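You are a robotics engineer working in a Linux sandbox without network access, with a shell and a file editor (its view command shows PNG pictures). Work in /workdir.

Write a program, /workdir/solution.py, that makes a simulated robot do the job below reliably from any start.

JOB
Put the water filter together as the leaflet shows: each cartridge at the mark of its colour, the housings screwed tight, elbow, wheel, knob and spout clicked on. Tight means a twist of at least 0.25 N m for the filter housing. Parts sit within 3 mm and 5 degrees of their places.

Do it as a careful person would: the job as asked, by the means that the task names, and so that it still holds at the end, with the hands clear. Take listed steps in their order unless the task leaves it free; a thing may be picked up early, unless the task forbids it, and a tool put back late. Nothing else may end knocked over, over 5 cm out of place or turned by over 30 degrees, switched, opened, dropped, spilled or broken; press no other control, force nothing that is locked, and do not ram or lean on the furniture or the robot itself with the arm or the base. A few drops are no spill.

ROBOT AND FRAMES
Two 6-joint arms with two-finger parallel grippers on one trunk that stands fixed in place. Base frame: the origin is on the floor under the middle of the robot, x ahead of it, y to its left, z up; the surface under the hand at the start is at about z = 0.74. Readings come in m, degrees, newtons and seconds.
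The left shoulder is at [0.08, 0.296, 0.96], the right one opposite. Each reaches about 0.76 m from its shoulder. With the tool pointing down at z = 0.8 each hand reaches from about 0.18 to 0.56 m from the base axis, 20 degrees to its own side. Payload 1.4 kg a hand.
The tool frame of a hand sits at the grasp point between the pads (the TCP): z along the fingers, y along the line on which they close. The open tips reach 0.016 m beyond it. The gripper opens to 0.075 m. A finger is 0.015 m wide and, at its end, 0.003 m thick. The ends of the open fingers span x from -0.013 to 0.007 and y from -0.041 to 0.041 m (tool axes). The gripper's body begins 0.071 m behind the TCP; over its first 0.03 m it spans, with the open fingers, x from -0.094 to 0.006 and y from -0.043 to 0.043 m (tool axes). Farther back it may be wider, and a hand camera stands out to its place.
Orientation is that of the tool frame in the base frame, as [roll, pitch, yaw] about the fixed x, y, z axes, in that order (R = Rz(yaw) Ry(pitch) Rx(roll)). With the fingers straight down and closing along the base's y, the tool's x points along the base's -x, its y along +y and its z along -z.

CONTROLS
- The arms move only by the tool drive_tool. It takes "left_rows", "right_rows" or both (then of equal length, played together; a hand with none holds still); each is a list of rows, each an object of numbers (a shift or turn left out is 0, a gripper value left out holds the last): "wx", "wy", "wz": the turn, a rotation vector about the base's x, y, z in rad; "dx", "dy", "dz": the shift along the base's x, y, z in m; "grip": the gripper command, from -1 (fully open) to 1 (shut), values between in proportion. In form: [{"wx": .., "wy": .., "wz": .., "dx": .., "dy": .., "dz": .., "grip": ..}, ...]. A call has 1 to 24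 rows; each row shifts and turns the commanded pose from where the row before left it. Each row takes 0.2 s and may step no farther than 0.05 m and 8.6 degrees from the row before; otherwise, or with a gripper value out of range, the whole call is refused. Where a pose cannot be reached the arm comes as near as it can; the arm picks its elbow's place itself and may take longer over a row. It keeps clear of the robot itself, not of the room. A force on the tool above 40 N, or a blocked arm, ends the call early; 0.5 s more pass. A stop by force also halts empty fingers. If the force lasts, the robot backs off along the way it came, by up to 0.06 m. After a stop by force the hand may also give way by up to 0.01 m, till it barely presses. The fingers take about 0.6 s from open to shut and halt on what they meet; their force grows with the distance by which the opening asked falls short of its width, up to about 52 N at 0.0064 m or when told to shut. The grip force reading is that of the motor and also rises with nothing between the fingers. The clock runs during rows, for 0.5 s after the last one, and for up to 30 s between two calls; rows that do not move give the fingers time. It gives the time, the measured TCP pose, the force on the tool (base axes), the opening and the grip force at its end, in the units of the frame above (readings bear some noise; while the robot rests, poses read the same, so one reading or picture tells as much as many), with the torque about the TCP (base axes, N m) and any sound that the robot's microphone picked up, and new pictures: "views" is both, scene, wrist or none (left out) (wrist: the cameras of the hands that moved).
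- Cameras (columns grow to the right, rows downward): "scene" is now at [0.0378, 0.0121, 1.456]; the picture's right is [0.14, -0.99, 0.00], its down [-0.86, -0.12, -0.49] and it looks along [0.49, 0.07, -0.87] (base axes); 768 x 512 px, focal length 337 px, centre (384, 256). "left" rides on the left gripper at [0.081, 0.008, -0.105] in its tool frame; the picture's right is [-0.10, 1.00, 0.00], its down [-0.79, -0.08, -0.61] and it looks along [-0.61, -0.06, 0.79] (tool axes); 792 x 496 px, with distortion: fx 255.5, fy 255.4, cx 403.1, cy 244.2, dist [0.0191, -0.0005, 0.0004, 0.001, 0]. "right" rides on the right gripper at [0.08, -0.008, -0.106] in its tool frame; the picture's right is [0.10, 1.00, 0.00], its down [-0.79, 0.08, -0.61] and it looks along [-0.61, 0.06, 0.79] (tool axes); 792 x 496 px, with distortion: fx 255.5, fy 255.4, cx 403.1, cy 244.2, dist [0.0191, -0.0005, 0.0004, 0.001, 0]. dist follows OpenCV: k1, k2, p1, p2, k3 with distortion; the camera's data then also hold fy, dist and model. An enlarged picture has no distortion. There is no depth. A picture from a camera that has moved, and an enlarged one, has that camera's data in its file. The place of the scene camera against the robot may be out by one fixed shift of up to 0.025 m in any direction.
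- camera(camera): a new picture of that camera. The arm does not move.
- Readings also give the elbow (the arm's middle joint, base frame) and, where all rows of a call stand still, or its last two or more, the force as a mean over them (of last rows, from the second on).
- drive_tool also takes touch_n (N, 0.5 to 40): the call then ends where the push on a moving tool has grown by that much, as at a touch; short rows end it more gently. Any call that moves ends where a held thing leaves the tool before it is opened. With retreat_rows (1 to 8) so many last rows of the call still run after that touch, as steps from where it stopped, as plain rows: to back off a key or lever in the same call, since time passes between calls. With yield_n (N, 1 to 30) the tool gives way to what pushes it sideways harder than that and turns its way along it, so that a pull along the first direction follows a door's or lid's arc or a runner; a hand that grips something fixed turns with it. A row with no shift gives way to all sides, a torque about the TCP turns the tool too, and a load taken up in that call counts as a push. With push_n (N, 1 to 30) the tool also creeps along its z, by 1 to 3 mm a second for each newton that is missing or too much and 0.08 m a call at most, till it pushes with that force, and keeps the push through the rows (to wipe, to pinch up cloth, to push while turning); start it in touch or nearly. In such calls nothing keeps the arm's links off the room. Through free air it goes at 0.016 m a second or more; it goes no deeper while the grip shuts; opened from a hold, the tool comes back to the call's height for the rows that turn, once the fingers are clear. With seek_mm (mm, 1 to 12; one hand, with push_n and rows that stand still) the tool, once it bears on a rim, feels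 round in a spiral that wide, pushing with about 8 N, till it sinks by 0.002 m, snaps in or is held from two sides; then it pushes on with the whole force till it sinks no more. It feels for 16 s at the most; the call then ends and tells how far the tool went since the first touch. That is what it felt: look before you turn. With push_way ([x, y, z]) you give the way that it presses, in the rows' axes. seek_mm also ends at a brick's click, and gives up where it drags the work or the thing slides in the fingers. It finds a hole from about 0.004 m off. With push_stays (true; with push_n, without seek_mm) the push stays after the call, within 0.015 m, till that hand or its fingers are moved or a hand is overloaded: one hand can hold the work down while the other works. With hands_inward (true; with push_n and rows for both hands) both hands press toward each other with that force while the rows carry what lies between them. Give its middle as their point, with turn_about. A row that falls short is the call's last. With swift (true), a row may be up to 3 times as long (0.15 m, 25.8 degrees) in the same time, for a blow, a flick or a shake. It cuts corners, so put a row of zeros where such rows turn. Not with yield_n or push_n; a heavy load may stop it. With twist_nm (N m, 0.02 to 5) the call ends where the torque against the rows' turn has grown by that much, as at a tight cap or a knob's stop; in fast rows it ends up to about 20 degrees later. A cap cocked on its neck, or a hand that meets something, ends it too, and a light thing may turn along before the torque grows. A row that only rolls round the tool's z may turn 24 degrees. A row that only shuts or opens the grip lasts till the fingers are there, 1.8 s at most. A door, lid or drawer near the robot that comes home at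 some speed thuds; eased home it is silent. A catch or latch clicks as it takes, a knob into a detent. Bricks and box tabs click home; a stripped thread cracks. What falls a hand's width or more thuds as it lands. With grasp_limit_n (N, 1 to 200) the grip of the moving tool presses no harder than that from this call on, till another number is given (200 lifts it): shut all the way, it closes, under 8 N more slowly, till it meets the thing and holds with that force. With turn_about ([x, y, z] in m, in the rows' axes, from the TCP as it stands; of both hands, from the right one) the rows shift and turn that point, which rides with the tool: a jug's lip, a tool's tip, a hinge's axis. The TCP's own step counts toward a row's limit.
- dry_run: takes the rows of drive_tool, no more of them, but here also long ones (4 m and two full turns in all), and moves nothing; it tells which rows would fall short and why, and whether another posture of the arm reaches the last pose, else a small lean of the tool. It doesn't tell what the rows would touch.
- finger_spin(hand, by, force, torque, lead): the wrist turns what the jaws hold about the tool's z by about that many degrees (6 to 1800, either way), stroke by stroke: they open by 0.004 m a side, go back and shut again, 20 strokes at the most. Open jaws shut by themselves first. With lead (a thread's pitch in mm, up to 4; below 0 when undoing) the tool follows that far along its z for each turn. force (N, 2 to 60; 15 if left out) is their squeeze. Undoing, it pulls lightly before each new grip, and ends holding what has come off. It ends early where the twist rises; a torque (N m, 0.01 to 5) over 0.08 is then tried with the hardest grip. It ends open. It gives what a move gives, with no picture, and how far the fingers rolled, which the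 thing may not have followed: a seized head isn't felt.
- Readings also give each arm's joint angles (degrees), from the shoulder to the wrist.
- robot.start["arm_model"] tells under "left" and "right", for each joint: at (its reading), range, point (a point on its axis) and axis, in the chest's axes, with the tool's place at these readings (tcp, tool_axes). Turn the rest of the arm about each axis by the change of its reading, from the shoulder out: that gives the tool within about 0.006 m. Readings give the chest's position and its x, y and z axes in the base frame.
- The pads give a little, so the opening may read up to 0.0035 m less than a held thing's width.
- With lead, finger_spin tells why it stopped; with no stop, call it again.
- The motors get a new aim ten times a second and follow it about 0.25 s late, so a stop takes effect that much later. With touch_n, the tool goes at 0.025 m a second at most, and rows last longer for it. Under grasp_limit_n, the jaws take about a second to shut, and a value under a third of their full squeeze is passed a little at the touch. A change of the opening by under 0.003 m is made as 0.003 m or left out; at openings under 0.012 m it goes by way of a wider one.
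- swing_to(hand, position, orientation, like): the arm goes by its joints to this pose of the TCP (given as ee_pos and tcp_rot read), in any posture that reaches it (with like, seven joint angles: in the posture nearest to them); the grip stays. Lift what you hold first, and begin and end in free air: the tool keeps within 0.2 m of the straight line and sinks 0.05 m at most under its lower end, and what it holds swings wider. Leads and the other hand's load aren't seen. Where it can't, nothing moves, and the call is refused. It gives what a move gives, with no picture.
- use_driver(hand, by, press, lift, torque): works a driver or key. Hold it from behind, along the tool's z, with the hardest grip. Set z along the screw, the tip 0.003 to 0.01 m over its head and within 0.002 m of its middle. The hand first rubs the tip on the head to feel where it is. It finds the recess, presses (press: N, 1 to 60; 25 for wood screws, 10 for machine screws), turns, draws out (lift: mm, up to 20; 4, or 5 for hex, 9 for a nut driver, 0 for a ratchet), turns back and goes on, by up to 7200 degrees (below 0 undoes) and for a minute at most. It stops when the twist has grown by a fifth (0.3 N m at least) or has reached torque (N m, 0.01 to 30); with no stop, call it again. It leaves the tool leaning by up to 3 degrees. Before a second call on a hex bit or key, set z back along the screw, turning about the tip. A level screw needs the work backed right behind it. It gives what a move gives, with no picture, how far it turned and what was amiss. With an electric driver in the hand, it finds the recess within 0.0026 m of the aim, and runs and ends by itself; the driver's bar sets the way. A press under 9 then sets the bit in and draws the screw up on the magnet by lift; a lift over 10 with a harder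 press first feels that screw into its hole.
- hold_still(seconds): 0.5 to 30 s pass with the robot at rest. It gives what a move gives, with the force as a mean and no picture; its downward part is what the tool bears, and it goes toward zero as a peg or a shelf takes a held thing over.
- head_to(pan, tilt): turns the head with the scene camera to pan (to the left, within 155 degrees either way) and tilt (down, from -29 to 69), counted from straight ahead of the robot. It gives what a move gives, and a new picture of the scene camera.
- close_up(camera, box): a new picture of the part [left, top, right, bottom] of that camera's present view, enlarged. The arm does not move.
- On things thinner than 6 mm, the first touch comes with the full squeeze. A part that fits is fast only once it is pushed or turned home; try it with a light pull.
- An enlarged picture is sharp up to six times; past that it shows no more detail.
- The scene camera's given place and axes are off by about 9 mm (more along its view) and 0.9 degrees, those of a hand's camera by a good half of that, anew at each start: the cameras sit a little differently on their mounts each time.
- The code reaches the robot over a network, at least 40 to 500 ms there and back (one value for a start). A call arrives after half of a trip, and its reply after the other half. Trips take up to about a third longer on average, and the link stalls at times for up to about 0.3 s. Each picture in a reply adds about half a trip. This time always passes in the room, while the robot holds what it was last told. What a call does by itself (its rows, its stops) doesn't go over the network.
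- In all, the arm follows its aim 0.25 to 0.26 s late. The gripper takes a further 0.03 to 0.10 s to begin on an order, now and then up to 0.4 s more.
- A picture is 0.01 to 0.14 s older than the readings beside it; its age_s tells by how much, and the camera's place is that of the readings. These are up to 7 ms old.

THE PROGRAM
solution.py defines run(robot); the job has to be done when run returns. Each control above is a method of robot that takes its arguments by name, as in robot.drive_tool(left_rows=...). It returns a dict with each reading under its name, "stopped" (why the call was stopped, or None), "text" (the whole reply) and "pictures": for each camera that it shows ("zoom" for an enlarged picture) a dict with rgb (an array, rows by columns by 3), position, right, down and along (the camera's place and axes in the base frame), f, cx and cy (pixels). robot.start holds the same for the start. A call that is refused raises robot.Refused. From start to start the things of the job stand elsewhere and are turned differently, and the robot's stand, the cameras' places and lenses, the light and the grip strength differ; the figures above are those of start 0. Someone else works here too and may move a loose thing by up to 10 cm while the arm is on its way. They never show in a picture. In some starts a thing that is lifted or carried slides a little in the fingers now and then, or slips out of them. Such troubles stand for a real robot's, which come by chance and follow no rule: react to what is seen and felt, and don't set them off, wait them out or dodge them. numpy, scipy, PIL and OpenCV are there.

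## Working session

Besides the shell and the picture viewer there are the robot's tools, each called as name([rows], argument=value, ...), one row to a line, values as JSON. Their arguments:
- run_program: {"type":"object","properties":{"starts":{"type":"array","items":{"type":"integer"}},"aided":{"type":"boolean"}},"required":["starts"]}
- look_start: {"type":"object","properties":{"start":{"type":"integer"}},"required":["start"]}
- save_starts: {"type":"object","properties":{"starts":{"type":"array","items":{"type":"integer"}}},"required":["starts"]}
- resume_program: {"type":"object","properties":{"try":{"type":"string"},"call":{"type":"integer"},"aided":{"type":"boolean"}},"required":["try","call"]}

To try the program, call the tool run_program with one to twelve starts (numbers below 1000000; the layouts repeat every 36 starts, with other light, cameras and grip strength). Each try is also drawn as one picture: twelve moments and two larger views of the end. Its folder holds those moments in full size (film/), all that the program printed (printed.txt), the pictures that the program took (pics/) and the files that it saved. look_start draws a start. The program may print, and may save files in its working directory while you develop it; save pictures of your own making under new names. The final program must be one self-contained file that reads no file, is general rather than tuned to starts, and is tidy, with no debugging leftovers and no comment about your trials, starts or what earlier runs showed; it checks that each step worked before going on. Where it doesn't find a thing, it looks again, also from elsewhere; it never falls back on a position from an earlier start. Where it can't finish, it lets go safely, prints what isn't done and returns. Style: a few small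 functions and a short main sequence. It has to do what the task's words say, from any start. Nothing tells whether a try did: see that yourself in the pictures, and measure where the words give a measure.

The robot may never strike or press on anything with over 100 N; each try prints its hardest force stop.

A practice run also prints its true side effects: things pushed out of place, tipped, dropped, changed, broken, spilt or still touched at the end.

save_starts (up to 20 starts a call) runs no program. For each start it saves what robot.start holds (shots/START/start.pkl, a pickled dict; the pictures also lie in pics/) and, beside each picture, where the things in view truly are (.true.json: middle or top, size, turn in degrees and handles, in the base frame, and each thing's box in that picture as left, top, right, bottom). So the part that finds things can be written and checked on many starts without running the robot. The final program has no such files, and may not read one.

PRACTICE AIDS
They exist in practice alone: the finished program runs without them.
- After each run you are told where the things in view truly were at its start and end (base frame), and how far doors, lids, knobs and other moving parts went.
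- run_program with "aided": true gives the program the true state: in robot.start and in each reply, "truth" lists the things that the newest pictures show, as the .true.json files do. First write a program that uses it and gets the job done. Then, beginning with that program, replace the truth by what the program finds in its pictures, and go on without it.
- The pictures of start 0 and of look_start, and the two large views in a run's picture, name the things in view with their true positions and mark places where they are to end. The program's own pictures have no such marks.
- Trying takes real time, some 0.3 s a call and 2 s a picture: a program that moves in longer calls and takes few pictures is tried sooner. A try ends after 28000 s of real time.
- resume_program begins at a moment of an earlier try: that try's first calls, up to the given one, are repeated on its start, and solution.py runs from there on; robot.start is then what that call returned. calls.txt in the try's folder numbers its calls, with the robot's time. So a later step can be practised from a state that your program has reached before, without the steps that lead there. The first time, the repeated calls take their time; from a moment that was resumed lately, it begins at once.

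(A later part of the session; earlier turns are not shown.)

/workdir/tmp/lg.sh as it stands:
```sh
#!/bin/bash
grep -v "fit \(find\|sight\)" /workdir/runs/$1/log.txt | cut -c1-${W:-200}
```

```bash
cd /workdir; for r in 0 1 2 3 4 5 6 7; do echo "#### $r"; W=190 tmp/lg.sh 028_start$r | grep "TRIAL\|RESULT\|POSTURE\|SETBACK\|missing\|snap\|pop\|!!"; done
```

```text
#### 0
[87 162s] missing ['white cartridge']
[102 186s] POSTURE black cartridge left h-12 l46
[127 214s] TRIAL black cartridge aim [0 0] landed [ 1.12  0.55 -0.58] end [ 1.12  0.55 -0.58] OK base moved [-0.24  0.65 -0.34]
[148 248s] TRIAL black cartridge aim [2.2 0. ] landed [ 2.31  0.44 20.28] end [-6.69  2.61  8.18] OK base moved [ 0.5  -0.37  1.11]
[171 278s] TRIAL black cartridge aim [0.  2.2] landed [ 0.97  1.68 -1.08] end [ 0.97  1.68 -1.08] OK base moved [-0.42 -0.31 -0.23]
[195 305s] TRIAL black cartridge aim [-2.2  0. ] landed [ 0.79 -0.74 -0.85] end [ 0.79 -0.74 -0.85] OK base moved [0.56 1.47 0.  ]
[218 332s] TRIAL black cartridge aim [-0.  -2.2] landed [ 0.47 -2.22 -0.75] end [ 0.47 -2.22 -0.75] OK base moved [-0.41 -0.83 -0.41]
[247 368s] RESULT black cartridge False [ 0.1  -0.33  0.07 -0.07  0.01 -0.  ]
[263 395s] POSTURE wheel left h108 l-10
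[281 415s] TRIAL wheel aim [0 0] landed [0.71 0.02 0.38] end [0.71 0.02 0.38] OK base moved [-0.02 -0.66  0.69]
[297 436s] TRIAL wheel aim [2.2 0. ] landed [3.44 0.24 7.03] end [-0.56 -0.06  1.12] OK base moved [ 0.06 -0.63 -0.65]
[315 457s] TRIAL wheel aim [0.  2.2] landed [0.35 2.02 0.09] end [0.35 2.02 0.09] OK base moved [ 0.22 -0.25  0.4 ]
[333 477s] TRIAL wheel aim [-2.2  0. ] landed [ 0.06 -0.41  0.18] end [ 0.06 -0.41  0.18] OK base moved [ 0.1  -0.42  0.2 ]
[350 500s] TRIAL wheel aim [-0.  -2.2] landed [-0.18 -2.34  6.93] end [-0.66  2.26  1.42] OK base moved [-0.07  0.43  0.01]
[373 529s]   !! drive_tool None {'heard': 'snap'}
[379 535s] RESULT wheel True [ 0.24  0.01  0.55 -0.28  0.14  0.  ]
#### 1
[144 235s] POSTURE elbow right h8 l29
[165 254s] TRIAL elbow aim [0 0] landed [ 1.03 -0.38  0.52] end [ 1.03 -0.38  0.52] OK base moved [ 0.16 -1.03 -0.11]
[184 279s] TRIAL elbow aim [1.19 1.85] landed [ 1.54  1.9  12.48] end [ 0.65 -0.81  2.61] OK base moved [ 0.15 -0.05  0.79]
[203 294s] TRIAL elbow aim [-1.85  1.19] landed [0.12 1.98 0.25] end [0.12 1.98 0.25] OK base moved [-0.26  0.67 -0.1 ]
[225 313s] TRIAL elbow aim [-1.19 -1.85] landed [1.1  0.05 0.2 ] end [1.1  0.05 0.2 ] OK base moved [-0.44  0.9   0.03]
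[246 331s] TRIAL elbow aim [ 1.85 -1.19] landed [ 1.51 -0.7   0.2 ] end [ 1.51 -0.7   0.2 ] OK base moved [-0.01 -0.1  -0.19]
[269 352s]   !! drive_tool None {'heard': 'snap'}
[275 358s] RESULT elbow True [ 0.05  0.04  0.02  0.68 -0.15 -0.5 ]
[292 388s] POSTURE knob left h-6 l20
[313 405s] TRIAL knob aim [0 0] landed [ 0.56 -0.2   1.29] end [ 0.56 -0.2   1.29] OK base moved [ 0.71 -0.26  1.49]
[329 422s] TRIAL knob aim [1.19 1.85] landed [ 1.85  2.2  11.37] end [-0.91 -0.57  1.27] OK base moved [-0.18 -0.45 -0.37]
[348 438s] TRIAL knob aim [-1.85  1.19] landed [-0.33  0.61  0.51] end [-0.33  0.61  0.51] OK base moved [-0.1  -0.33 -0.7 ]
[367 454s] TRIAL knob aim [-1.19 -1.85] landed [ 0.05 -1.9   1.24] end [ 0.05 -1.9   1.24] OK base moved [ 0.1  -0.58  0.9 ]
[388 480s] TRIAL knob aim [ 1.85 -1.19] landed [ 2.02 -1.42 10.71] end [-0.55  0.48  2.16] OK base moved [-0.15  0.29 -0.37]
[413 502s]   !! drive_tool None {'heard': 'snap'}
[419 508s] RESULT knob True [-0.26 -0.06 -0.17  0.35  0.67 -0.  ]
#### 2
[78 127s] POSTURE knob right h35 l31
[99 145s] TRIAL knob aim [0 0] landed [0.35 0.52 1.38] end [0.35 0.52 1.38] OK base moved [0.29 0.09 0.37]
[117 160s] TRIAL knob aim [-0.92  2.  ] landed [-0.9   2.05  1.08] end [-0.9   2.05  1.08] OK base moved [-0.13  0.79  0.67]
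[136 175s] TRIAL knob aim [-2.   -0.92] landed [-0.44  0.12  0.58] end [-0.44  0.12  0.58] OK base moved [ 0.41 -0.34 -0.14]
[158 207s] TRIAL knob aim [ 0.92 -2.  ] landed [ 1.08 -1.16 10.93] end [-1.76  0.94  3.44] OK base moved [-0.47  0.29  0.15]
[179 234s] TRIAL knob aim [2.   0.92] landed [ 5.33  2.57 11.17] end [-0.94 -0.15  1.91] OK base moved [-0.11 -0.42 -0.58]
[204 257s]   !! drive_tool None {'heard': 'snap'}
[210 264s] RESULT knob True [-0.33 -0.    0.31  3.49  2.72 -0.  ]
[226 294s] POSTURE spout right h-25 l73
[251 315s] TRIAL spout aim [0 0] landed [ 1.99 -0.06  1.1 ] end [ 1.99 -0.06  1.1 ] OK base moved [-0.11 -0.01  0.  ]
[269 335s] TRIAL spout aim [-0.92  2.  ] landed [ 1.09  3.49 21.99] end [-7.04 -5.12 23.18] fail base moved [ 0.02  0.01 -0.  ]
[288 356s] TRIAL spout aim [-2.   -0.92] landed [ 0.97  1.31 20.75] end [-3.6  -8.73 22.17] fail base moved [0.01 0.   0.  ]
[308 378s] TRIAL spout aim [ 0.92 -2.  ] landed [ 3.51 -0.17 20.94] end [ -0.77 -10.39  22.26] fail base moved [ 0.02  0.   -0.  ]
[327 398s] TRIAL spout aim [2.   0.92] landed [ 4.86  3.28 21.05] end [-2.71 -9.45 22.33] fail base moved [-0.01 -0.01  0.  ]
[417 506s]   !! drive_tool None {'heard': 'snap'}
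[423 513s] RESULT spout True [-0.7   0.37  1.12 -0.57  0.66  1.44]
#### 3
[79 140s] POSTURE green cartridge left h-45 l45
[103 165s] TRIAL green cartridge aim [0 0] landed [ 1.5  -0.75 -0.93] end [ 1.5  -0.75 -0.93] OK base moved [1.64 1.27 0.74]
[123 185s] TRIAL green cartridge aim [-2.18  0.31] landed [-0.19 -1.03 -1.07] end [-0.19 -1.03 -1.07] OK base moved [ 0.29  0.36 -0.58]
[147 210s] TRIAL green cartridge aim [-0.31 -2.18] landed [-0.1  -2.36 -0.74] end [-0.1  -2.36 -0.74] OK base moved [-0.2  -0.66  0.44]
[171 234s] TRIAL green cartridge aim [ 2.18 -0.31] landed [ 1.13 -0.66 -0.14] end [ 1.13 -0.66 -0.14] OK base moved [-0.62 -0.09  0.11]
[197 277s] TRIAL green cartridge aim [0.31 2.18] landed [ 1.87  0.36 18.89] end [0.39 0.97 1.69] OK base moved [-0.13  0.06 -0.24]
[227 310s] RESULT green cartridge False [-0.27  0.23 -0.23  0.08  0.05 -0.  ]
[242 333s] POSTURE wheel left h-29 l11
[261 352s] TRIAL wheel aim [0 0] landed [0.7  0.29 0.5 ] end [0.7  0.29 0.5 ] OK base moved [0.52 0.7  0.09]
[277 367s] TRIAL wheel aim [-2.18  0.31] landed [-0.16 -0.25  0.84] end [-0.16 -0.25  0.84] OK base moved [0.44 0.39 0.39]
[295 389s] TRIAL wheel aim [-0.31 -2.18] landed [-0.25 -2.48  6.45] end [-0.81 -0.72  1.66] OK base moved [-0.21  0.03 -0.17]
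[313 411s] TRIAL wheel aim [ 2.18 -0.31] landed [1.55 0.17 6.32] end [-0.53 -0.57  1.85] OK base moved [ 0.06 -0.2   0.15]
[332 429s] TRIAL wheel aim [0.31 2.18] landed [0.83 1.92 0.4 ] end [0.83 1.92 0.4 ] OK base moved [-0.18 -0.05 -0.18]
[354 453s]   !! drive_tool None {'heard': 'snap'}
[360 460s] RESULT wheel True [ 0.2   0.02 -0.13 -1.03 -0.58  0.01]
#### 4
[85 167s] POSTURE black cartridge left h-18 l31
[108 195s] TRIAL black cartridge aim [0 0] landed [0.58 0.3  0.04] end [0.58 0.3  0.04] OK base moved [-0.13  0.29  0.33]
[130 222s] TRIAL black cartridge aim [-1.44 -1.66] landed [ 0.12 -1.62 -0.14] end [ 0.12 -1.62 -0.14] OK base moved [ 0.33  0.42 -0.08]
[152 248s] TRIAL black cartridge aim [ 1.66 -1.44] landed [ 0.32 -0.62 -0.33] end [ 0.32 -0.62 -0.33] OK base moved [ 0.11 -0.11 -0.08]
[176 278s] TRIAL black cartridge aim [1.44 1.66] landed [ 0.28  0.19 -0.26] end [ 0.28  0.19 -0.26] OK base moved [-0.45 -1.16 -0.14]
[200 307s] TRIAL black cartridge aim [-1.66  1.44] landed [0.7  0.85 0.1 ] end [0.7  0.85 0.1 ] OK base moved [-0.78  0.49 -0.63]
[228 344s] RESULT black cartridge False [-0.15 -0.31 -0.08  0.05  0.09  0.  ]
[243 368s] POSTURE wheel left h12 l1
[261 390s] TRIAL wheel aim [0 0] landed [0.52 1.21 0.47] end [0.52 1.21 0.47] OK base moved [-0.19  0.06  0.87]
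[279 420s] TRIAL wheel aim [-1.44 -1.66] landed [-0.99 -1.65  5.93] end [0.77 0.54 1.36] OK base moved [ 0.21  1.01 -0.65]
[296 440s] TRIAL wheel aim [ 1.66 -1.44] landed [ 1.13 -1.27  0.42] end [ 1.13 -1.27  0.42] OK base moved [ 0.01 -0.87  0.12]
[312 460s] TRIAL wheel aim [1.44 1.66] landed [1.15 1.27 0.36] end [1.15 1.27 0.36] OK base moved [0.27 0.07 0.25]
[329 480s] TRIAL wheel aim [-1.66  1.44] landed [0.21 1.87 0.15] end [0.21 1.87 0.15] OK base moved [-1.12  0.26 -0.49]
[352 510s]   !! drive_tool None {'heard': 'snap'}
[358 517s] RESULT wheel True [ 0.17  0.27 -0.73 -2.   -1.54 -0.  ]
#### 5
[143 221s] POSTURE elbow left h-76 l46
[165 239s] TRIAL elbow aim [0 0] landed [ 0.31 -0.35  0.77] end [ 0.31 -0.35  0.77] OK base moved [0.61 1.31 0.54]
[181 257s] TRIAL elbow aim [ 0.62 -2.11] landed [ 3.54 -3.79 13.27] end [-0.2   1.32  1.85] OK base moved [-0.16  0.07 -0.08]
[201 283s] TRIAL elbow aim [2.11 0.62] landed [ 1.62  0.29 12.68] end [-0.07  0.99  2.02] OK base moved [-0.21 -0.53  0.08]
[222 301s] TRIAL elbow aim [-0.62  2.11] landed [0.51 0.37 0.27] end [0.51 0.37 0.27] OK base moved [-0.41 -0.48 -0.65]
[243 317s] TRIAL elbow aim [-2.11 -0.62] landed [ 0.18 -1.26  1.09] end [ 0.18 -1.26  1.09] OK base moved [0.6  0.28 0.91]
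[267 339s]   !! drive_tool None {'heard': 'snap'}
[273 345s] RESULT elbow True [-0.25  0.15  0.21  0.23 -0.33 -0.14]
[290 374s] POSTURE knob right h14 l31
[311 391s] TRIAL knob aim [0 0] landed [0.46 0.04 0.28] end [0.46 0.04 0.28] OK base moved [ 0.62 -0.13  0.06]
[327 408s] TRIAL knob aim [ 0.62 -2.11] landed [ 1.62 -1.49 10.77] end [-0.84 -1.3   1.59] OK base moved [-0.16 -0.38 -0.29]
[346 432s] TRIAL knob aim [2.11 0.62] landed [ 5.18  1.26 11.75] end [-0.52 -1.24  1.79] OK base moved [-0.03 -0.   -0.11]
[366 458s] TRIAL knob aim [-0.62  2.11] landed [-0.64  1.67 11.04] end [-0.48 -0.54  2.08] OK base moved [ 0.12 -0.54  0.03]
[386 474s] TRIAL knob aim [-2.11 -0.62] landed [ 0.08 -0.37  0.61] end [ 0.08 -0.37  0.61] OK base moved [-0.14 -0.52  0.13]
[409 496s]   !! drive_tool stopped in row 1 (right hand): the arm was blocked; the commanded pose is now the measured one {'heard': 'snap'}
[409 496s] SETBACK the right arm was stopped: stopped in row 1 (right hand): the arm was blocked; the commanded pose is now the measured one
#### 6
[107 146s] POSTURE knob left h-19 l41
[129 163s] TRIAL knob aim [0 0] landed [ 1.86 -1.27  1.51] end [ 1.86 -1.27  1.51] OK base moved [ 0.84 -0.99  2.04]
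[145 180s] TRIAL knob aim [ 2.11 -0.61] landed [ 2.72 -0.45  9.77] end [-0.28 -0.26  9.16] fail base moved [-0.2  -0.15 -0.03]
[169 219s] TRIAL knob aim [0.61 2.11] landed [ 1.2   1.14 10.32] end [-0.33  0.63  2.57] OK base moved [-0.    0.89 -0.5 ]
[189 234s] TRIAL knob aim [-2.11  0.61] landed [0.83 0.14 0.16] end [0.83 0.14 0.16] OK base moved [-0.07 -0.01  0.13]
[209 250s] TRIAL knob aim [-0.61 -2.11] landed [ 0.22 -1.78  0.2 ] end [ 0.22 -1.78  0.2 ] OK base moved [ 0.31 -0.16  0.13]
[231 269s]   !! drive_tool stopped in row 1 (left hand): the arm was blocked; the commanded pose is now the measured one {}
[231 269s] SETBACK the left arm was stopped: stopped in row 1 (left hand): the arm was blocked; the commanded pose is now the measured one
#### 7
[70 142s] SETBACK the white cartridge is not where it was
[88 182s] POSTURE wheel right h14 l31
[109 204s] TRIAL wheel aim [0 0] landed [ 1.34 -0.    0.08] end [ 1.34 -0.    0.08] OK base moved [ 0.61 -0.5   0.47]
[125 222s] TRIAL wheel aim [1.66 1.45] landed [ 0.62  2.19 -0.76] end [ 0.62  2.19 -0.76] OK base moved [-0.47  0.79  0.07]
[143 241s] TRIAL wheel aim [-1.45  1.66] landed [ 0.83  1.11 -0.42] end [ 0.83  1.11 -0.42] OK base moved [ 0.22 -1.03 -0.22]
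[162 262s] TRIAL wheel aim [-1.66 -1.45] landed [ 1.15 -0.23 -0.29] end [ 1.15 -0.23 -0.29] OK base moved [ 0.16 -0.63  0.03]
[181 287s] TRIAL wheel aim [ 1.45 -1.66] landed [ 5.58 -1.49  6.29] end [0.3  0.92 1.13] OK base moved [-0.03  1.03  0.01]
[205 316s]   !! drive_tool stopped in row 1 (right hand): the arm was blocked; the commanded pose is now the measured one {}
[205 316s] SETBACK the right arm was stopped: stopped in row 1 (right hand): the arm was blocked; the commanded pose is now the measured one
```

```bash
cd /workdir && wc -l src/*.py exp/full.py exp/devhooks.py && cat src/geom.py src/arm.py
```

```text
  190 src/arm.py
  171 src/geom.py
  285 src/job.py
  205 src/parts.py
  215 src/plan.py
  188 src/survey.py
  333 src/vision.py
  247 src/work.py
   37 exp/full.py
  108 exp/devhooks.py
 1979 total
import copy
import itertools
import math
from contextlib import suppress
from functools import partial

import cv2
import numpy as np
from scipy.optimize import least_squares
from scipy.spatial import ConvexHull
from scipy.spatial.transform import Rotation

# ---------------------------------------------------------------- geometry (most of it also takes stacks)

UP = np.array([0.0, 0.0, 1.0])
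MM, DEG = 0.001, math.pi / 180
TABLE = 0.74
inv = np.linalg.inv


def norm(v):
    return np.linalg.norm(v, axis=-1)


def unit(v):
    v = np.asarray(v, float)
    return v / (norm(v)[..., None] + 1e-12)


def about(axis, angle):
    angle, i, j = np.asarray(angle, float), (axis + 1) % 3, (axis + 2) % 3
    R = np.zeros(angle.shape + (3, 3))
    R[..., axis, axis] = 1
    R[..., i, i] = R[..., j, j] = np.cos(angle)
    R[..., j, i], R[..., i, j] = np.sin(angle), -np.sin(angle)
    return R


rx, ry, rz = (partial(about, axis) for axis in range(3))


def rot(w):
    return cv2.Rodrigues(np.asarray(w, float))[0]


def rotvec(R):
    return Rotation.from_matrix(R).as_rotvec()


def pose(R=np.eye(3), p=(0, 0, 0)):
    p = np.asarray(p, float)
    T = np.zeros(np.broadcast_shapes(R.shape[:-2], p.shape[:-1]) + (4, 4))
    T[..., :3, :3], T[..., :3, 3], T[..., 3, 3] = R, p, 1
    return T


def shift(x, y, z):
    """A shift given in mm."""
    return pose(p=np.array([x, y, z]) * MM)


def raised(T, height):
    return pose(p=UP * height) @ T


def upright(T):
    """Pose T without its tilt."""
    return pose(rz(bearing(T[:3, 0])), T[:3, 3])


def apply(T, points):
    points = np.asarray(points, float)
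    return points @ T[..., :3, :3].swapaxes(-1, -2) + (T[..., :3, 3] if points.ndim == 1 else T[..., None, :3, 3])


def nudged(T, step, pivot):
    """T shifted by step[:3] and turned by step[3:] about the pivot."""
    R = rot(step[3:])
    return pose(R, pivot + step[:3] - R @ pivot) @ T


def step_between(A, B, pivot):
    """The step with which nudged() takes A to B."""
    D = B @ inv(A)
    moved = np.einsum("...ij,...j->...i", D[..., :3, :3], pivot) + D[..., :3, 3]
    return np.concatenate([moved - pivot, rotvec(D[..., :3, :3])], -1)


def wrap(a):
    return (a + math.pi) % (2 * math.pi) - math.pi


def bearing(v):
    return np.arctan2(v[..., 1], v[..., 0])


def angle_between(a, b):
    return math.atan2(norm(np.cross(a, b)), np.dot(a, b))


def turn_onto(a, b):
    """The shortest rotation that takes direction a to direction b."""
    return rot(unit(np.cross(a, b) + 1e-9) * angle_between(a, b))


def circle(count):
    return np.arange(count) * 2 * math.pi / count


def tool_axes(heading, lean=0.0):
    """Fingers down and closing level, their tips leaning towards the heading, away from the camera."""
    return rz(heading) @ ry(-np.asarray(lean)) @ np.diag([-1.0, 1.0, -1.0])


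# ---------------------------------------------------------------- arm kinematics

SIDE = {"left": 1, "right": -1}
FOOT = {hand: np.array([0.06, 0.3 * side, 0.96]) for hand, side in SIDE.items()}
UPPER, FORE, FORE_BEND = 0.264, math.hypot(0.245, 0.06), math.atan2(0.06, 0.245)
WRIST, HAND = 0.074, np.array([0.044, 0.0, 0.1663])
TOOL0 = np.array([[0.0, 0, 1], [0, 1, 0], [-1, 0, 0]])
Q_LOW = np.radians([-140, -88, 2, -88, -88, -118])
Q_HIGH = np.radians([140, 118, 175, 88, 88, 118])


def forward(hand, q):
    """The tool's pose, and a point and the axis of each joint."""
    q = np.moveaxis(q, -1, 0)
    A = rz(q[0])
    shoulder = FOOT[hand] + 0.02 * A[..., 0]
    elbow = shoulder + UPPER * (A @ ry(q[1]))[..., 2]
    B = A @ ry(q[1] + q[2] - math.pi / 2)
    wrist = elbow + B @ [0.245, 0, 0.06]
    C = B @ ry(q[3])
    cross = wrist + WRIST * C[..., 0]
    R = C @ rz(q[4]) @ rx(q[5]) @ TOOL0
    points = np.stack([shoulder - 0.02 * A[..., 0], shoulder, elbow, wrist, cross, cross], -2)
    axes = np.stack([A[..., 2], A[..., 1], A[..., 1], A[..., 1], C[..., 2], R[..., 2]], -2)
    return pose(R, cross + R @ HAND), points, axes


def inverse(hand, T):
    """Joint angles for a tool pose, elbow up; beyond the arm's length the elbow comes out straight."""
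    R = T[..., :3, :3]
    w = T[..., :3, 3] - R @ HAND - FOOT[hand]
    heading = bearing(w)
    M = rz(-heading) @ R @ TOOL0.T
    pitch = np.arctan2(-M[..., 2, 0], M[..., 0, 0])
    r = norm(w[..., :2]) - 0.02 - WRIST * np.cos(pitch)
    z = w[..., 2] + WRIST * np.sin(pitch)
    bend = np.arccos(((r * r + z * z - UPPER ** 2 - FORE ** 2) / (2 * UPPER * FORE)).clip(-1, 1))
    shoulder = np.arctan2(r, z) - np.arctan2(FORE * np.sin(bend), UPPER + FORE * np.cos(bend))
    elbow = bend + FORE_BEND
    return np.stack([heading, shoulder, elbow, wrap(pitch - shoulder - elbow + math.pi / 2),
                     np.arcsin(M[..., 1, 0].clip(-1, 1)), np.arctan2(-M[..., 1, 2], M[..., 1, 1])], -1)


def margin(q):
    """How far (rad) the nearest joint is from its stop, or the elbow from straight."""
    return np.minimum(np.minimum(q - Q_LOW, Q_HIGH - q).min(-1), (q[..., 2] - FORE_BEND) * 0.5 - 0.12)


def torques(hand, q, force, point):
    """The joint torques that exert a force at a point of the tool."""
    T, points, axes = forward(hand, q)
    return (np.cross(apply(T, point)[..., None, :] - points, force) * axes).sum(-1)


def pose_of(reading, hand):
    R = Rotation.from_euler("xyz", reading[hand + "_tcp_rot"], degrees=True).as_matrix()
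    return pose(R, reading[hand + "_ee_pos"])


# ---------------------------------------------------------------- the arms and cameras

ROW_KEYS = ("dx", "dy", "dz", "wx", "wy", "wz")
OPEN = 0.075
STIFFNESS = np.array([80.0, 80, 80, 10, 10, 10])
# What an arm's model may be out by: joint zeros, sag, the foot's pose and the camera's pose.
ARM_DOUBT = np.r_[np.array([1, 1.2, 1.2, 3.5, 3.5, 3.5]) * DEG, np.array([0.15, 0.2, 1, 1.2]) * DEG,
                  [15 * MM] * 3, [0.7 * DEG] * 3, [5 * MM] * 3, [0.5 * DEG] * 3]


class Setback(Exception):
    """A step has gone wrong, and may be tried again."""


class Eye:
    """A camera; its pose is known once the robot has been calibrated."""

    def __init__(self, cell, name):
        self.cell, self.name, self.picture = cell, name, cell.robot.start["pictures"][name]

    def lens(self):
        return Lens(self.picture, self.camera())

    def whole(self):
        return View(self.cell.robot.camera(camera=self.name)["pictures"][self.name], self.camera(), self.screens())

    def zoom(self, points, border, detail=0.3 * MM):
        """An enlarged view of the points and a border round them, with no finer pixels there than `detail`."""
        lens = self.lens()
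        uv = lens.pixels(np.vstack([points + border * way for way in (*lens.T[:3, :2].T, *-lens.T[:3, :2].T)])).clip(0, lens.size)
        finest = detail * lens.f[0] / norm(np.mean(points, 0) - lens.eye)
        size = lens.size * np.clip(max(finest, (np.ptp(uv, axis=0) / lens.size).max()), 1 / 6, 1)
        low = ((uv.min(0) + uv.max(0) - size) / 2).clip(0, lens.size - size)
        if size[0] > 0.85 * lens.size[0]:
            return self.whole()
        reply = self.cell.robot.close_up(camera=self.name, box=[int(v) for v in (*low, *(low + size))])
        return View(reply["pictures"]["zoom"], lens.T, self.screens())

    def screens(self):
        return [body for arm in self.cell.arms for body in arm.bodies()]


class Head(Eye):
    def __init__(self, cell):
        super().__init__(cell, "scene")
        self.mount, self.level_known = np.eye(4), False

    def turn(self, pan, tilt):
        self.picture = self.cell.robot.head_to(pan=pan, tilt=tilt)["pictures"]["scene"]

    def camera(self):
        return camera_pose(self.picture) @ self.mount

    def level(self, X):
        """Corrects the camera's pose so that X, as seen by it, stands level on the table; gives X corrected."""
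        C = self.camera()
        fix = nudged(np.eye(4), np.r_[0, 0, 0, rotvec(turn_onto(X[:3, 2], UP))], C[:3, 3])
        fix = raised(fix, TABLE - (fix @ X)[2, 3])
        self.mount, self.level_known = self.mount @ inv(C) @ fix @ C, True
        return fix @ X


class Arm(Eye):
    """An arm with its hand and camera. Joint angles are those read; poses are the true ones."""

    def __init__(self, cell, hand):
        super().__init__(cell, hand)
        self.errors, self.sightings, self.heard = np.zeros(len(ARM_DOUBT)), [], ""
        self.held = self.way = self.grasp = None
        self.note(cell.robot.start)
        self.aim = self.q
        self.mount = inv(pose_of(cell.robot.start, hand)) @ camera_pose(self.picture)

    def note(self, reply):
        self.q = inverse(self.name, pose_of(reply, self.name))
        self.width, self.squeeze = reply[self.name + "_gripper_width"], reply[self.name + "_gripper_force"]
        self.force, self.torque = np.array(reply[self.name + "_ft_force"]), np.array(reply[self.name + "_ft_torque"])

    def sag(self, q, errors):
        weight = torques(self.name, q, -10 * UP, [-0.044, 0, -0.11])
        return errors[:6] + weight * np.r_[0, errors[6:10], 0]

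    def foot(self, errors):
        return nudged(np.eye(4), errors[10:16], FOOT[self.name])

    def tool(self, q=None, errors=None):
        q, errors = self.q if q is None else q, self.errors if errors is None else errors
        return self.foot(errors) @ forward(self.name, q + self.sag(q, errors))[0]

    def camera(self, q=None, errors=None):
        errors = self.errors if errors is None else errors
        return self.tool(q, errors) @ nudged(self.mount, errors[16:], self.mount[:3, 3])

    def joints(self, T):
        true = inverse(self.name, inv(self.foot(self.errors)) @ T)
        return true - self.sag(true - self.sag(true, self.errors), self.errors)

    def links(self, q):
        """The elbow, wrist and cross joints."""
        return apply(self.foot(self.errors), forward(self.name, q + self.errors[:6])[1][..., 2:5, :])

    def balls(self, q, opening):
        """Balls that wrap the hand, the wrist and the forearm: places and radii."""
        hand = apply(self.tool(q), PROBES + np.multiply.outer(opening, np.outer(PROBE_SIDES, [0, 0.5, 0])))
        mix = np.array([(0.8, 0.2, 0), (0.6, 0.4, 0), (0.4, 0.6, 0), (0.2, 0.8, 0), (0, 1, 0), (0, 0.5, 0.5), (0, 0, 1)])
        return np.concatenate([hand, mix @ self.links(q)], -2), np.r_[PROBE_RADII, [0.055] * 7]

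    def bodies(self):
        T, (elbow, wrist, cross) = self.tool(), self.links(self.q)
        limbs = [Tube(-30, norm(b - a) / MM + 30, r, at=pose(turn_onto(UP, b - a), a))
                 for a, b, r in ((FOOT[self.name], elbow, 60), (elbow, wrist, 50), (wrist, cross, 45))]
        return [(jaws_shape(self.width / MM), T), (PALM, T), (Shape(*limbs), np.eye(4))]

    def sight(self, fit, X, camera, floor, fingers=False):
        """Refines the arm's model by a fit of a thing whose pose X is known."""
        whiten = inv(np.linalg.cholesky(fit.covariance + floor @ floor.T))
        self.sightings.append((self.q, X @ inv(fit.X) @ camera, fit.pivot, whiten, fingers))
        q, seen, pivot, whiten, fingers = map(np.array, zip(*self.sightings))

        def misfit(x):
            errors = x * ARM_DOUBT
            frame = np.where(fingers[:, None, None], inv(self.tool(q, errors)), np.eye(4))
            steps = step_between(seen, frame @ self.camera(q, errors), pivot)
            return np.r_[x, np.einsum("nij,nj->ni", whiten, steps).ravel()]

        self.errors = least_squares(misfit, self.errors / ARM_DOUBT, ftol=1e-4).x * ARM_DOUBT

    def drive(self, path, free=True, grip=None, **guard):
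        """Plays joint angles as rows, and gives whether the guard stopped them.

        In free air, the next rows make up for most of what these fell short.
        """
        for first in range(0, len(path), 24):
            T = forward(self.name, np.vstack([self.aim, path[first:first + 24]]))[0]
            rows = [dict(zip(ROW_KEYS, map(float, step))) for step in step_between(T[:-1], T[1:], T[:-1, :3, 3])]
            if grip is not None:
                rows[0]["grip"] = float(1 - 2 * min(grip, OPEN) / OPEN)
            reply = self.cell.robot.drive_tool(**{self.name + "_rows": rows}, **guard)
            for arm in self.cell.arms:
                arm.note(reply)
            self.aim = self.q if reply["stopped"] else path[first:first + 24][-1]
            self.heard += reply.get("heard") or ""
            if reply["stopped"] and not guard:
                raise Setback(f"the {self.name} arm was stopped: {reply['stopped']}")
            if reply["stopped"]:
                return True
        if free:
            self.aim = self.aim + 0.6 * (self.q - self.aim)
        return False

    def follow(self, path, pace=1.0, **options):
        """Goes smoothly through a dense path of joint angles; pace 1 is the fastest."""
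        path = path + np.outer(np.linspace(1, 0, len(path)), self.aim - path[0])
        T = forward(self.name, path)[0]
        step = step_between(T[:-1], T[1:], T[:-1, :3, 3])
        effort = np.max([norm(step[:, :3]) / 0.045, norm(step[:, 3:]) / 0.135, np.abs(np.diff(path, axis=0)).max(1) / 0.18], 0)
        gone = np.r_[0, np.cumsum(effort / pace + 1e-9)]
        t = np.linspace(0, 1, 2 + int(1.35 * gone[-1]))[1:]
        t = gone[-1] * (t + 0.65 * t * (1 - t) * (2 * t - 1))
        return self.drive(np.array([np.interp(t, gone, column) for column in path.T]).T, **options)

    def line(self, A, B, count=12):
        step = step_between(A, B, A[:3, 3])
        return self.joints(np.array([nudged(A, step * t, A[:3, 3]) for t in np.linspace(0, 1, count)]))

    def glide(self, T, pace=0.25, **options):
        path = self.line(self.tool(), T)
        if margin(path).min() < -0.03:
            raise Setback(f"the {self.name} arm cannot reach there")
        return self.follow(path, pace, **options)

    def settle(self, T, point, within=0.8 * MM, tries=5, vertical=1.0):
        """Brings a point of the tool to where it is at pose T; the joints' friction leaves a new error each time."""
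        for _ in range(tries):
            if norm(apply(self.tool() - T, point) * (1, 1, vertical)) < within:
                break
            self.glide(T)

    def straining(self, T, point, force):
        """The joint angles to aim at so that the soft joints exert a force at a point of the tool, at pose T."""
        q = self.joints(T)
        return q + torques(self.name, q, np.asarray(force)[..., None, :], point) / STIFFNESS

    def press(self, T, point, *forces):
        self.follow(through(self.aim, *self.straining(T, point, forces)), 0.4, free=False)

    def jaws(self, opening):
        self.drive(self.aim[None], False, opening)
```

```bash
cd /workdir && cat src/work.py
```

```text
# ---------------------------------------------------------------- handling


def close_view(eye, thing):
    return eye.zoom(apply(thing.X, thing.kind.corners), 0.02, 0.2 * MM)


def look(arm, thing, shifts, yaw):
    """Refines a thing's pose, known to so many mm and degrees, with the hand's camera. On its seat it may lean."""
    lean, pivot = (0.7, thing.middle) if thing.carrier is None else (3, thing.X[:3, 3])
    fit = arm.cell.fit(thing, thing.X, [close_view(arm, thing)], doubt(shifts, (lean, lean, yaw)), pivot)
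    if fit.share < 0.5:
        raise Setback(f"the {thing.kind.name} is not where it was")
    thing.put(fit.X, thing.carrier)


def look_in_hand(arm):
    """Refines the pose of what the hand holds, which may have slid in the fingers; gives how much it has changed."""
    thing, T = arm.held, arm.tool()
    X, view, pad, axes = thing.X, close_view(arm, thing), apply(T, arm.way.pad), T[:3, :3]
    fit = arm.cell.fit(thing, T @ arm.grasp, [view], doubt((1, 0.5, 1), 1, axes), pad)
    for swing in np.radians((0, -25, 25, -50, 50)):
        guess = nudged(T @ arm.grasp, np.r_[0, 0, 0, swing * axes[:, 1]], pad)
        loose = arm.cell.fit(thing, guess, [view], doubt((6, 0.7, 6), (1.5, 12, 1.5), axes), pad)
        if merit(loose) > merit(fit) + 0.08:
            fit, arm.grasp = loose, inv(T) @ loose.X
        if fit.share > 0.6:
            break
    if fit.share < 0.45:
        raise Setback(f"the {thing.kind.name} has shifted in the fingers")
    thing.put(fit.X, arm)
    return norm(apply(fit.X - X, thing.kind.corners)).max()


def look_at_base(arm, seat):
    """Refines the base's pose with the head's camera, and then round a seat with the hand's."""
    cell, base, shares = arm.cell, arm.cell.base, []
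    base.put(raised(upright(base.X), TABLE - base.X[2, 3]))
    patch = seat[:3, 3] * (1, 1, 0) + lattice((-0.05, 0.05), (-0.04, 0.04), DECK * MM)
    for eye, points, spread in ((cell.head, BASE.corners, doubt((4, 4, 0.1), (0.05, 0.05, 1.5))), (arm, patch, doubt(1.3, 0.4))):
        fit = cell.fit(base, base.X, [eye.zoom(apply(base.X, points), 0.02)], spread, apply(base.X, seat[:3, 3]))
        if fit.count >= 40:
            shares.append(fit.share)
            base.put(fit.X if fit.share > 0.6 else base.X)
    if max(shares, default=1) < 0.6:
        raise Setback("the base is not where it was")


def approach(arm, thing, way):
    """Brings the open fingers round a thing."""
    park(arm.cell.other(arm))
    travel(arm, above(thing.X @ way.T))
    arm.jaws(way.opening)
    look(arm, thing, (5, 5, 1.2), 5)
    arm.glide(above(thing.X @ way.T, 0.03))
    look(arm, thing, (1.5, 1.5, 1), 2)
    arm.glide(thing.X @ way.T, 0.15)
    arm.settle(thing.X @ way.T, way.pad, 1.2 * MM, 3)


def grips_it(arm, way):
    return max(way.width - 4.5 * MM, 0.8 * MM) < arm.width < way.width + 3 * MM


def shut(arm, thing, way):
    arm.jaws(0)
    say('gripped', thing.kind.name, arm.width / MM, 'err', apply(inv(thing.X @ way.T) @ arm.tool(), way.pad) / MM - way.pad / MM)
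    if not grips_it(arm, way):
        arm.jaws(way.opening)
        raise Setback(f"the fingers missed the {thing.kind.name}")


def take(arm, thing, way):
    """Grips a thing, which the fingers centre between them."""
    approach(arm, thing, way)
    shut(arm, thing, way)
    thing.put(thing.X, arm)
    thing.local = pose(p=(0, -apply(thing.local, way.at)[1], 0)) @ thing.local
    arm.held, arm.way, arm.grasp, arm.heard = thing, way, thing.local, ""


def pick(thing, arm, way, T):
    thing.put(T @ inv(way.T))
    take(arm, thing, way)
    T = arm.tool()
    for height in (0.008, 0.02, 0.05):
        arm.glide(raised(T, height), 0.2)
    if not grips_it(arm, way):
        raise Setback(f"the {thing.kind.name} has slipped from the fingers")


def let_go(arm, carrier=None):
    arm.held.put(arm.held.X, carrier)
    arm.held = None
    withdraw(arm, arm.way)


def withdraw(arm, way):
    arm.jaws(np.clip(way.width + SLACK, 0.013, way.opening))
    arm.glide(above(arm.tool(), 0.07), 0.2)


def holding_at(arm, X, height=0.0):
    """The tool's pose with which the held thing is so high over pose X."""
    return raised(X, height) @ inv(arm.held.local)


def descend(arm, X, clear):
    """Lowers the held thing in short steps towards pose X till it is borne, steering it while it is higher than `clear`."""
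    forces, lag = [], 0
    for height in np.arange((arm.held.X - X)[2, 3] - 3 * MM, -0.02, -3 * MM):
        arm.glide(holding_at(arm, X, height), 0.1, free=False)
        off = (arm.held.X - X)[:3, 3]
        forces.append(arm.force[2])
        say('   down %.0f' % (height / MM), off / MM, arm.force)
        if off[2] > clear:
            lag = off[2] - height
            arm.aim = arm.joints(pose(p=0.7 * off * (1, 1, 0)) @ arm.tool(arm.aim))
        if forces[-1] > np.median(forces) + 3 or off[2] - height > lag + 5 * MM:
            break
    return off


def lean_on(arm, X, *forces):
    """Exerts one force after another with the foot of the held thing where it is, keeping it turned as pose X."""
    arm.press(holding_at(arm, pose(X[:3, :3], arm.held.X[:3, 3])), arm.held.local[:3, 3], *forces)


def coax(arm, X):
    """Works the held thing down to pose X with a light push that circles; gives how high over X it stops sinking."""
    before, height = np.inf, (arm.held.X - X)[2, 3]
    while 2 * MM < height < before - MM:
        lean_on(arm, X, *(2.5 * rz(2 * circle(16))[..., 0] - 5 * UP), -5 * UP)
        say('   coaxed', (arm.held.X - X)[:3, 3] / MM, arm.force)
        lean_on(arm, X, 0 * UP)
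        before, height = height, (arm.held.X - X)[2, 3]
        say('   relaxed', (arm.held.X - X)[:3, 3] / MM, arm.force)
    return height


def bear_down(arm, X, force):
    """Presses the held thing down at pose X, with as little push aside as the weakest joint allows."""
    T, foot, forces = holding_at(arm, X), arm.held.local[:3, 3], force * lattice(*[np.linspace(-0.5, 0.5, 41)] * 2, -1)
    aims = arm.straining(T, foot, forces)
    excess = (np.abs(aims - arm.joints(T)).max(1) - 14 * DEG).clip(0) + (-margin(aims)).clip(0)
    arm.press(T, foot, forces[(norm(forces[:, :2]) + 2 * excess / DEG).argmin()])


def set_down(arm, X):
    """Puts the held thing on the table at pose X."""
    thing = arm.held
    travel(arm, holding_at(arm, X, 0.025))
    with suppress(Setback):
        look_in_hand(arm)
    descend(arm, X, 4 * MM)
    lean_on(arm, X, 0 * UP)
    let_go(arm)
    thing.put(pose(X[:3, :3], np.r_[thing.X[:2, 3], X[2, 3]]))
    look(arm, thing, (2, 2, 1.2), 4)


def fetch(thing, seat, depth):
    """Brings a thing over its seat; gives the arm, and the seat turned as the thing is."""
    plan = Plan(thing, seat, depth + 0.012)
    for _ in range(7):
        if not isinstance(thing.carrier, Arm):
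            choice = plan.take()
            say('take', thing.kind.name, choice[0].name, desc(choice[2]), choice[1].at / MM)
            pick(thing, *choice)
        arm = thing.carrier
        final, X = plan.bring(arm)
        say('bring', final, desc(holding_at(arm, X)), X[:3, 3])
        if not final:
            set_down(arm, X)
            continue
        turned = inv(thing.cell.base.X) @ X
        travel(arm, holding_at(arm, X, depth + 0.025))
        look_at_base(arm, seat)
        if look_in_hand(arm) < 4 * MM:
            return arm, pose(rz(bearing(turned[:3, 0])), seat[:3, 3])
    raise Setback(f"the {thing.kind.name} could not be brought to its place")


def line_up(arm, seat, height):
    """Brings the held thing to a height over its seat, and sees anew where both are."""
    arm.glide(holding_at(arm, arm.cell.base.X @ seat, height))
    look_at_base(arm, seat)
    look_in_hand(arm)
    state(arm, arm.held, seat, 'lined up')


def insert(arm, seat, depth):
    """Lowers the held thing onto its seat. Where it stays on the rim, it tries the likeliest spot that is left."""
    def catches(aims):
        return np.exp(-(norm(spots - aims[..., None, :]) / (1.5 * MM)) ** 2)

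    spots = lattice(*[np.linspace(-4, 4, 17) * MM] * 2, 0)
    odds = np.exp(-norm(spots) / MM)
    for _ in range(6):
        aside = spots[(catches(spots) @ odds).argmax()]
        X = pose(p=aside) @ arm.cell.base.X @ seat
        landed = aside + descend(arm, X, depth) * (1, 1, 0)
        if coax(arm, X) < depth / 2:
            return
        odds *= 1 - 0.9 * catches(landed)
        line_up(arm, seat, depth + 0.022)
    raise Setback(f"the {arm.held.kind.name} does not go on")


def push_home(arm, seat, limit):
    """Presses the held thing onto its seat harder and harder, till it clicks or the force has reached the limit."""
    thing, X = arm.held, arm.cell.base.X @ seat
    for force in np.arange(7, limit + 1, 1.5):
        bear_down(arm, X, force)
        state(arm, arm.held, seat, 'press %.1f' % force)
        listen(arm, thing)
        if thing.fast:
            break
    bear_down(arm, X, 0.5)
    state(arm, arm.held, seat, 'relaxed')


def listen(arm, thing):
    """Notes whether a thing has last clicked on or popped off."""
    on, off, arm.heard = arm.heard.rfind("snap"), arm.heard.rfind("pop"), ""
    thing.fast = thing.fast if on == off else on > off


def measure(arm, thing, seat, yaw=1):
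    """How far a thing on the base is from its seat, as a shift and a turn in the base's axes."""
    look_at_base(arm, seat)
    look(arm, thing, (1, 1, 2.5), yaw)
    state(arm, thing, seat, 'measured')
    return step_between(seat, thing.local, seat[:3, 3])


def wind(arm, thing, way, start, end, pace, down=0.0, **options):
    """Turns the hand about the axis of a thing on its seat, pressing down."""
    q = arm.joints(thing.X @ pose(rz(np.linspace(start, end, 16))) @ way.T)
    return arm.follow(q + torques(arm.name, q, -down * UP, way.pad) / STIFFNESS, pace, free=not down, **options)


def twist(arm, thing):
    """The torque with which a thing resists being turned clockwise."""
    return (arm.torque + np.cross((arm.tool() - thing.X)[:3, 3], arm.force))[2]
```

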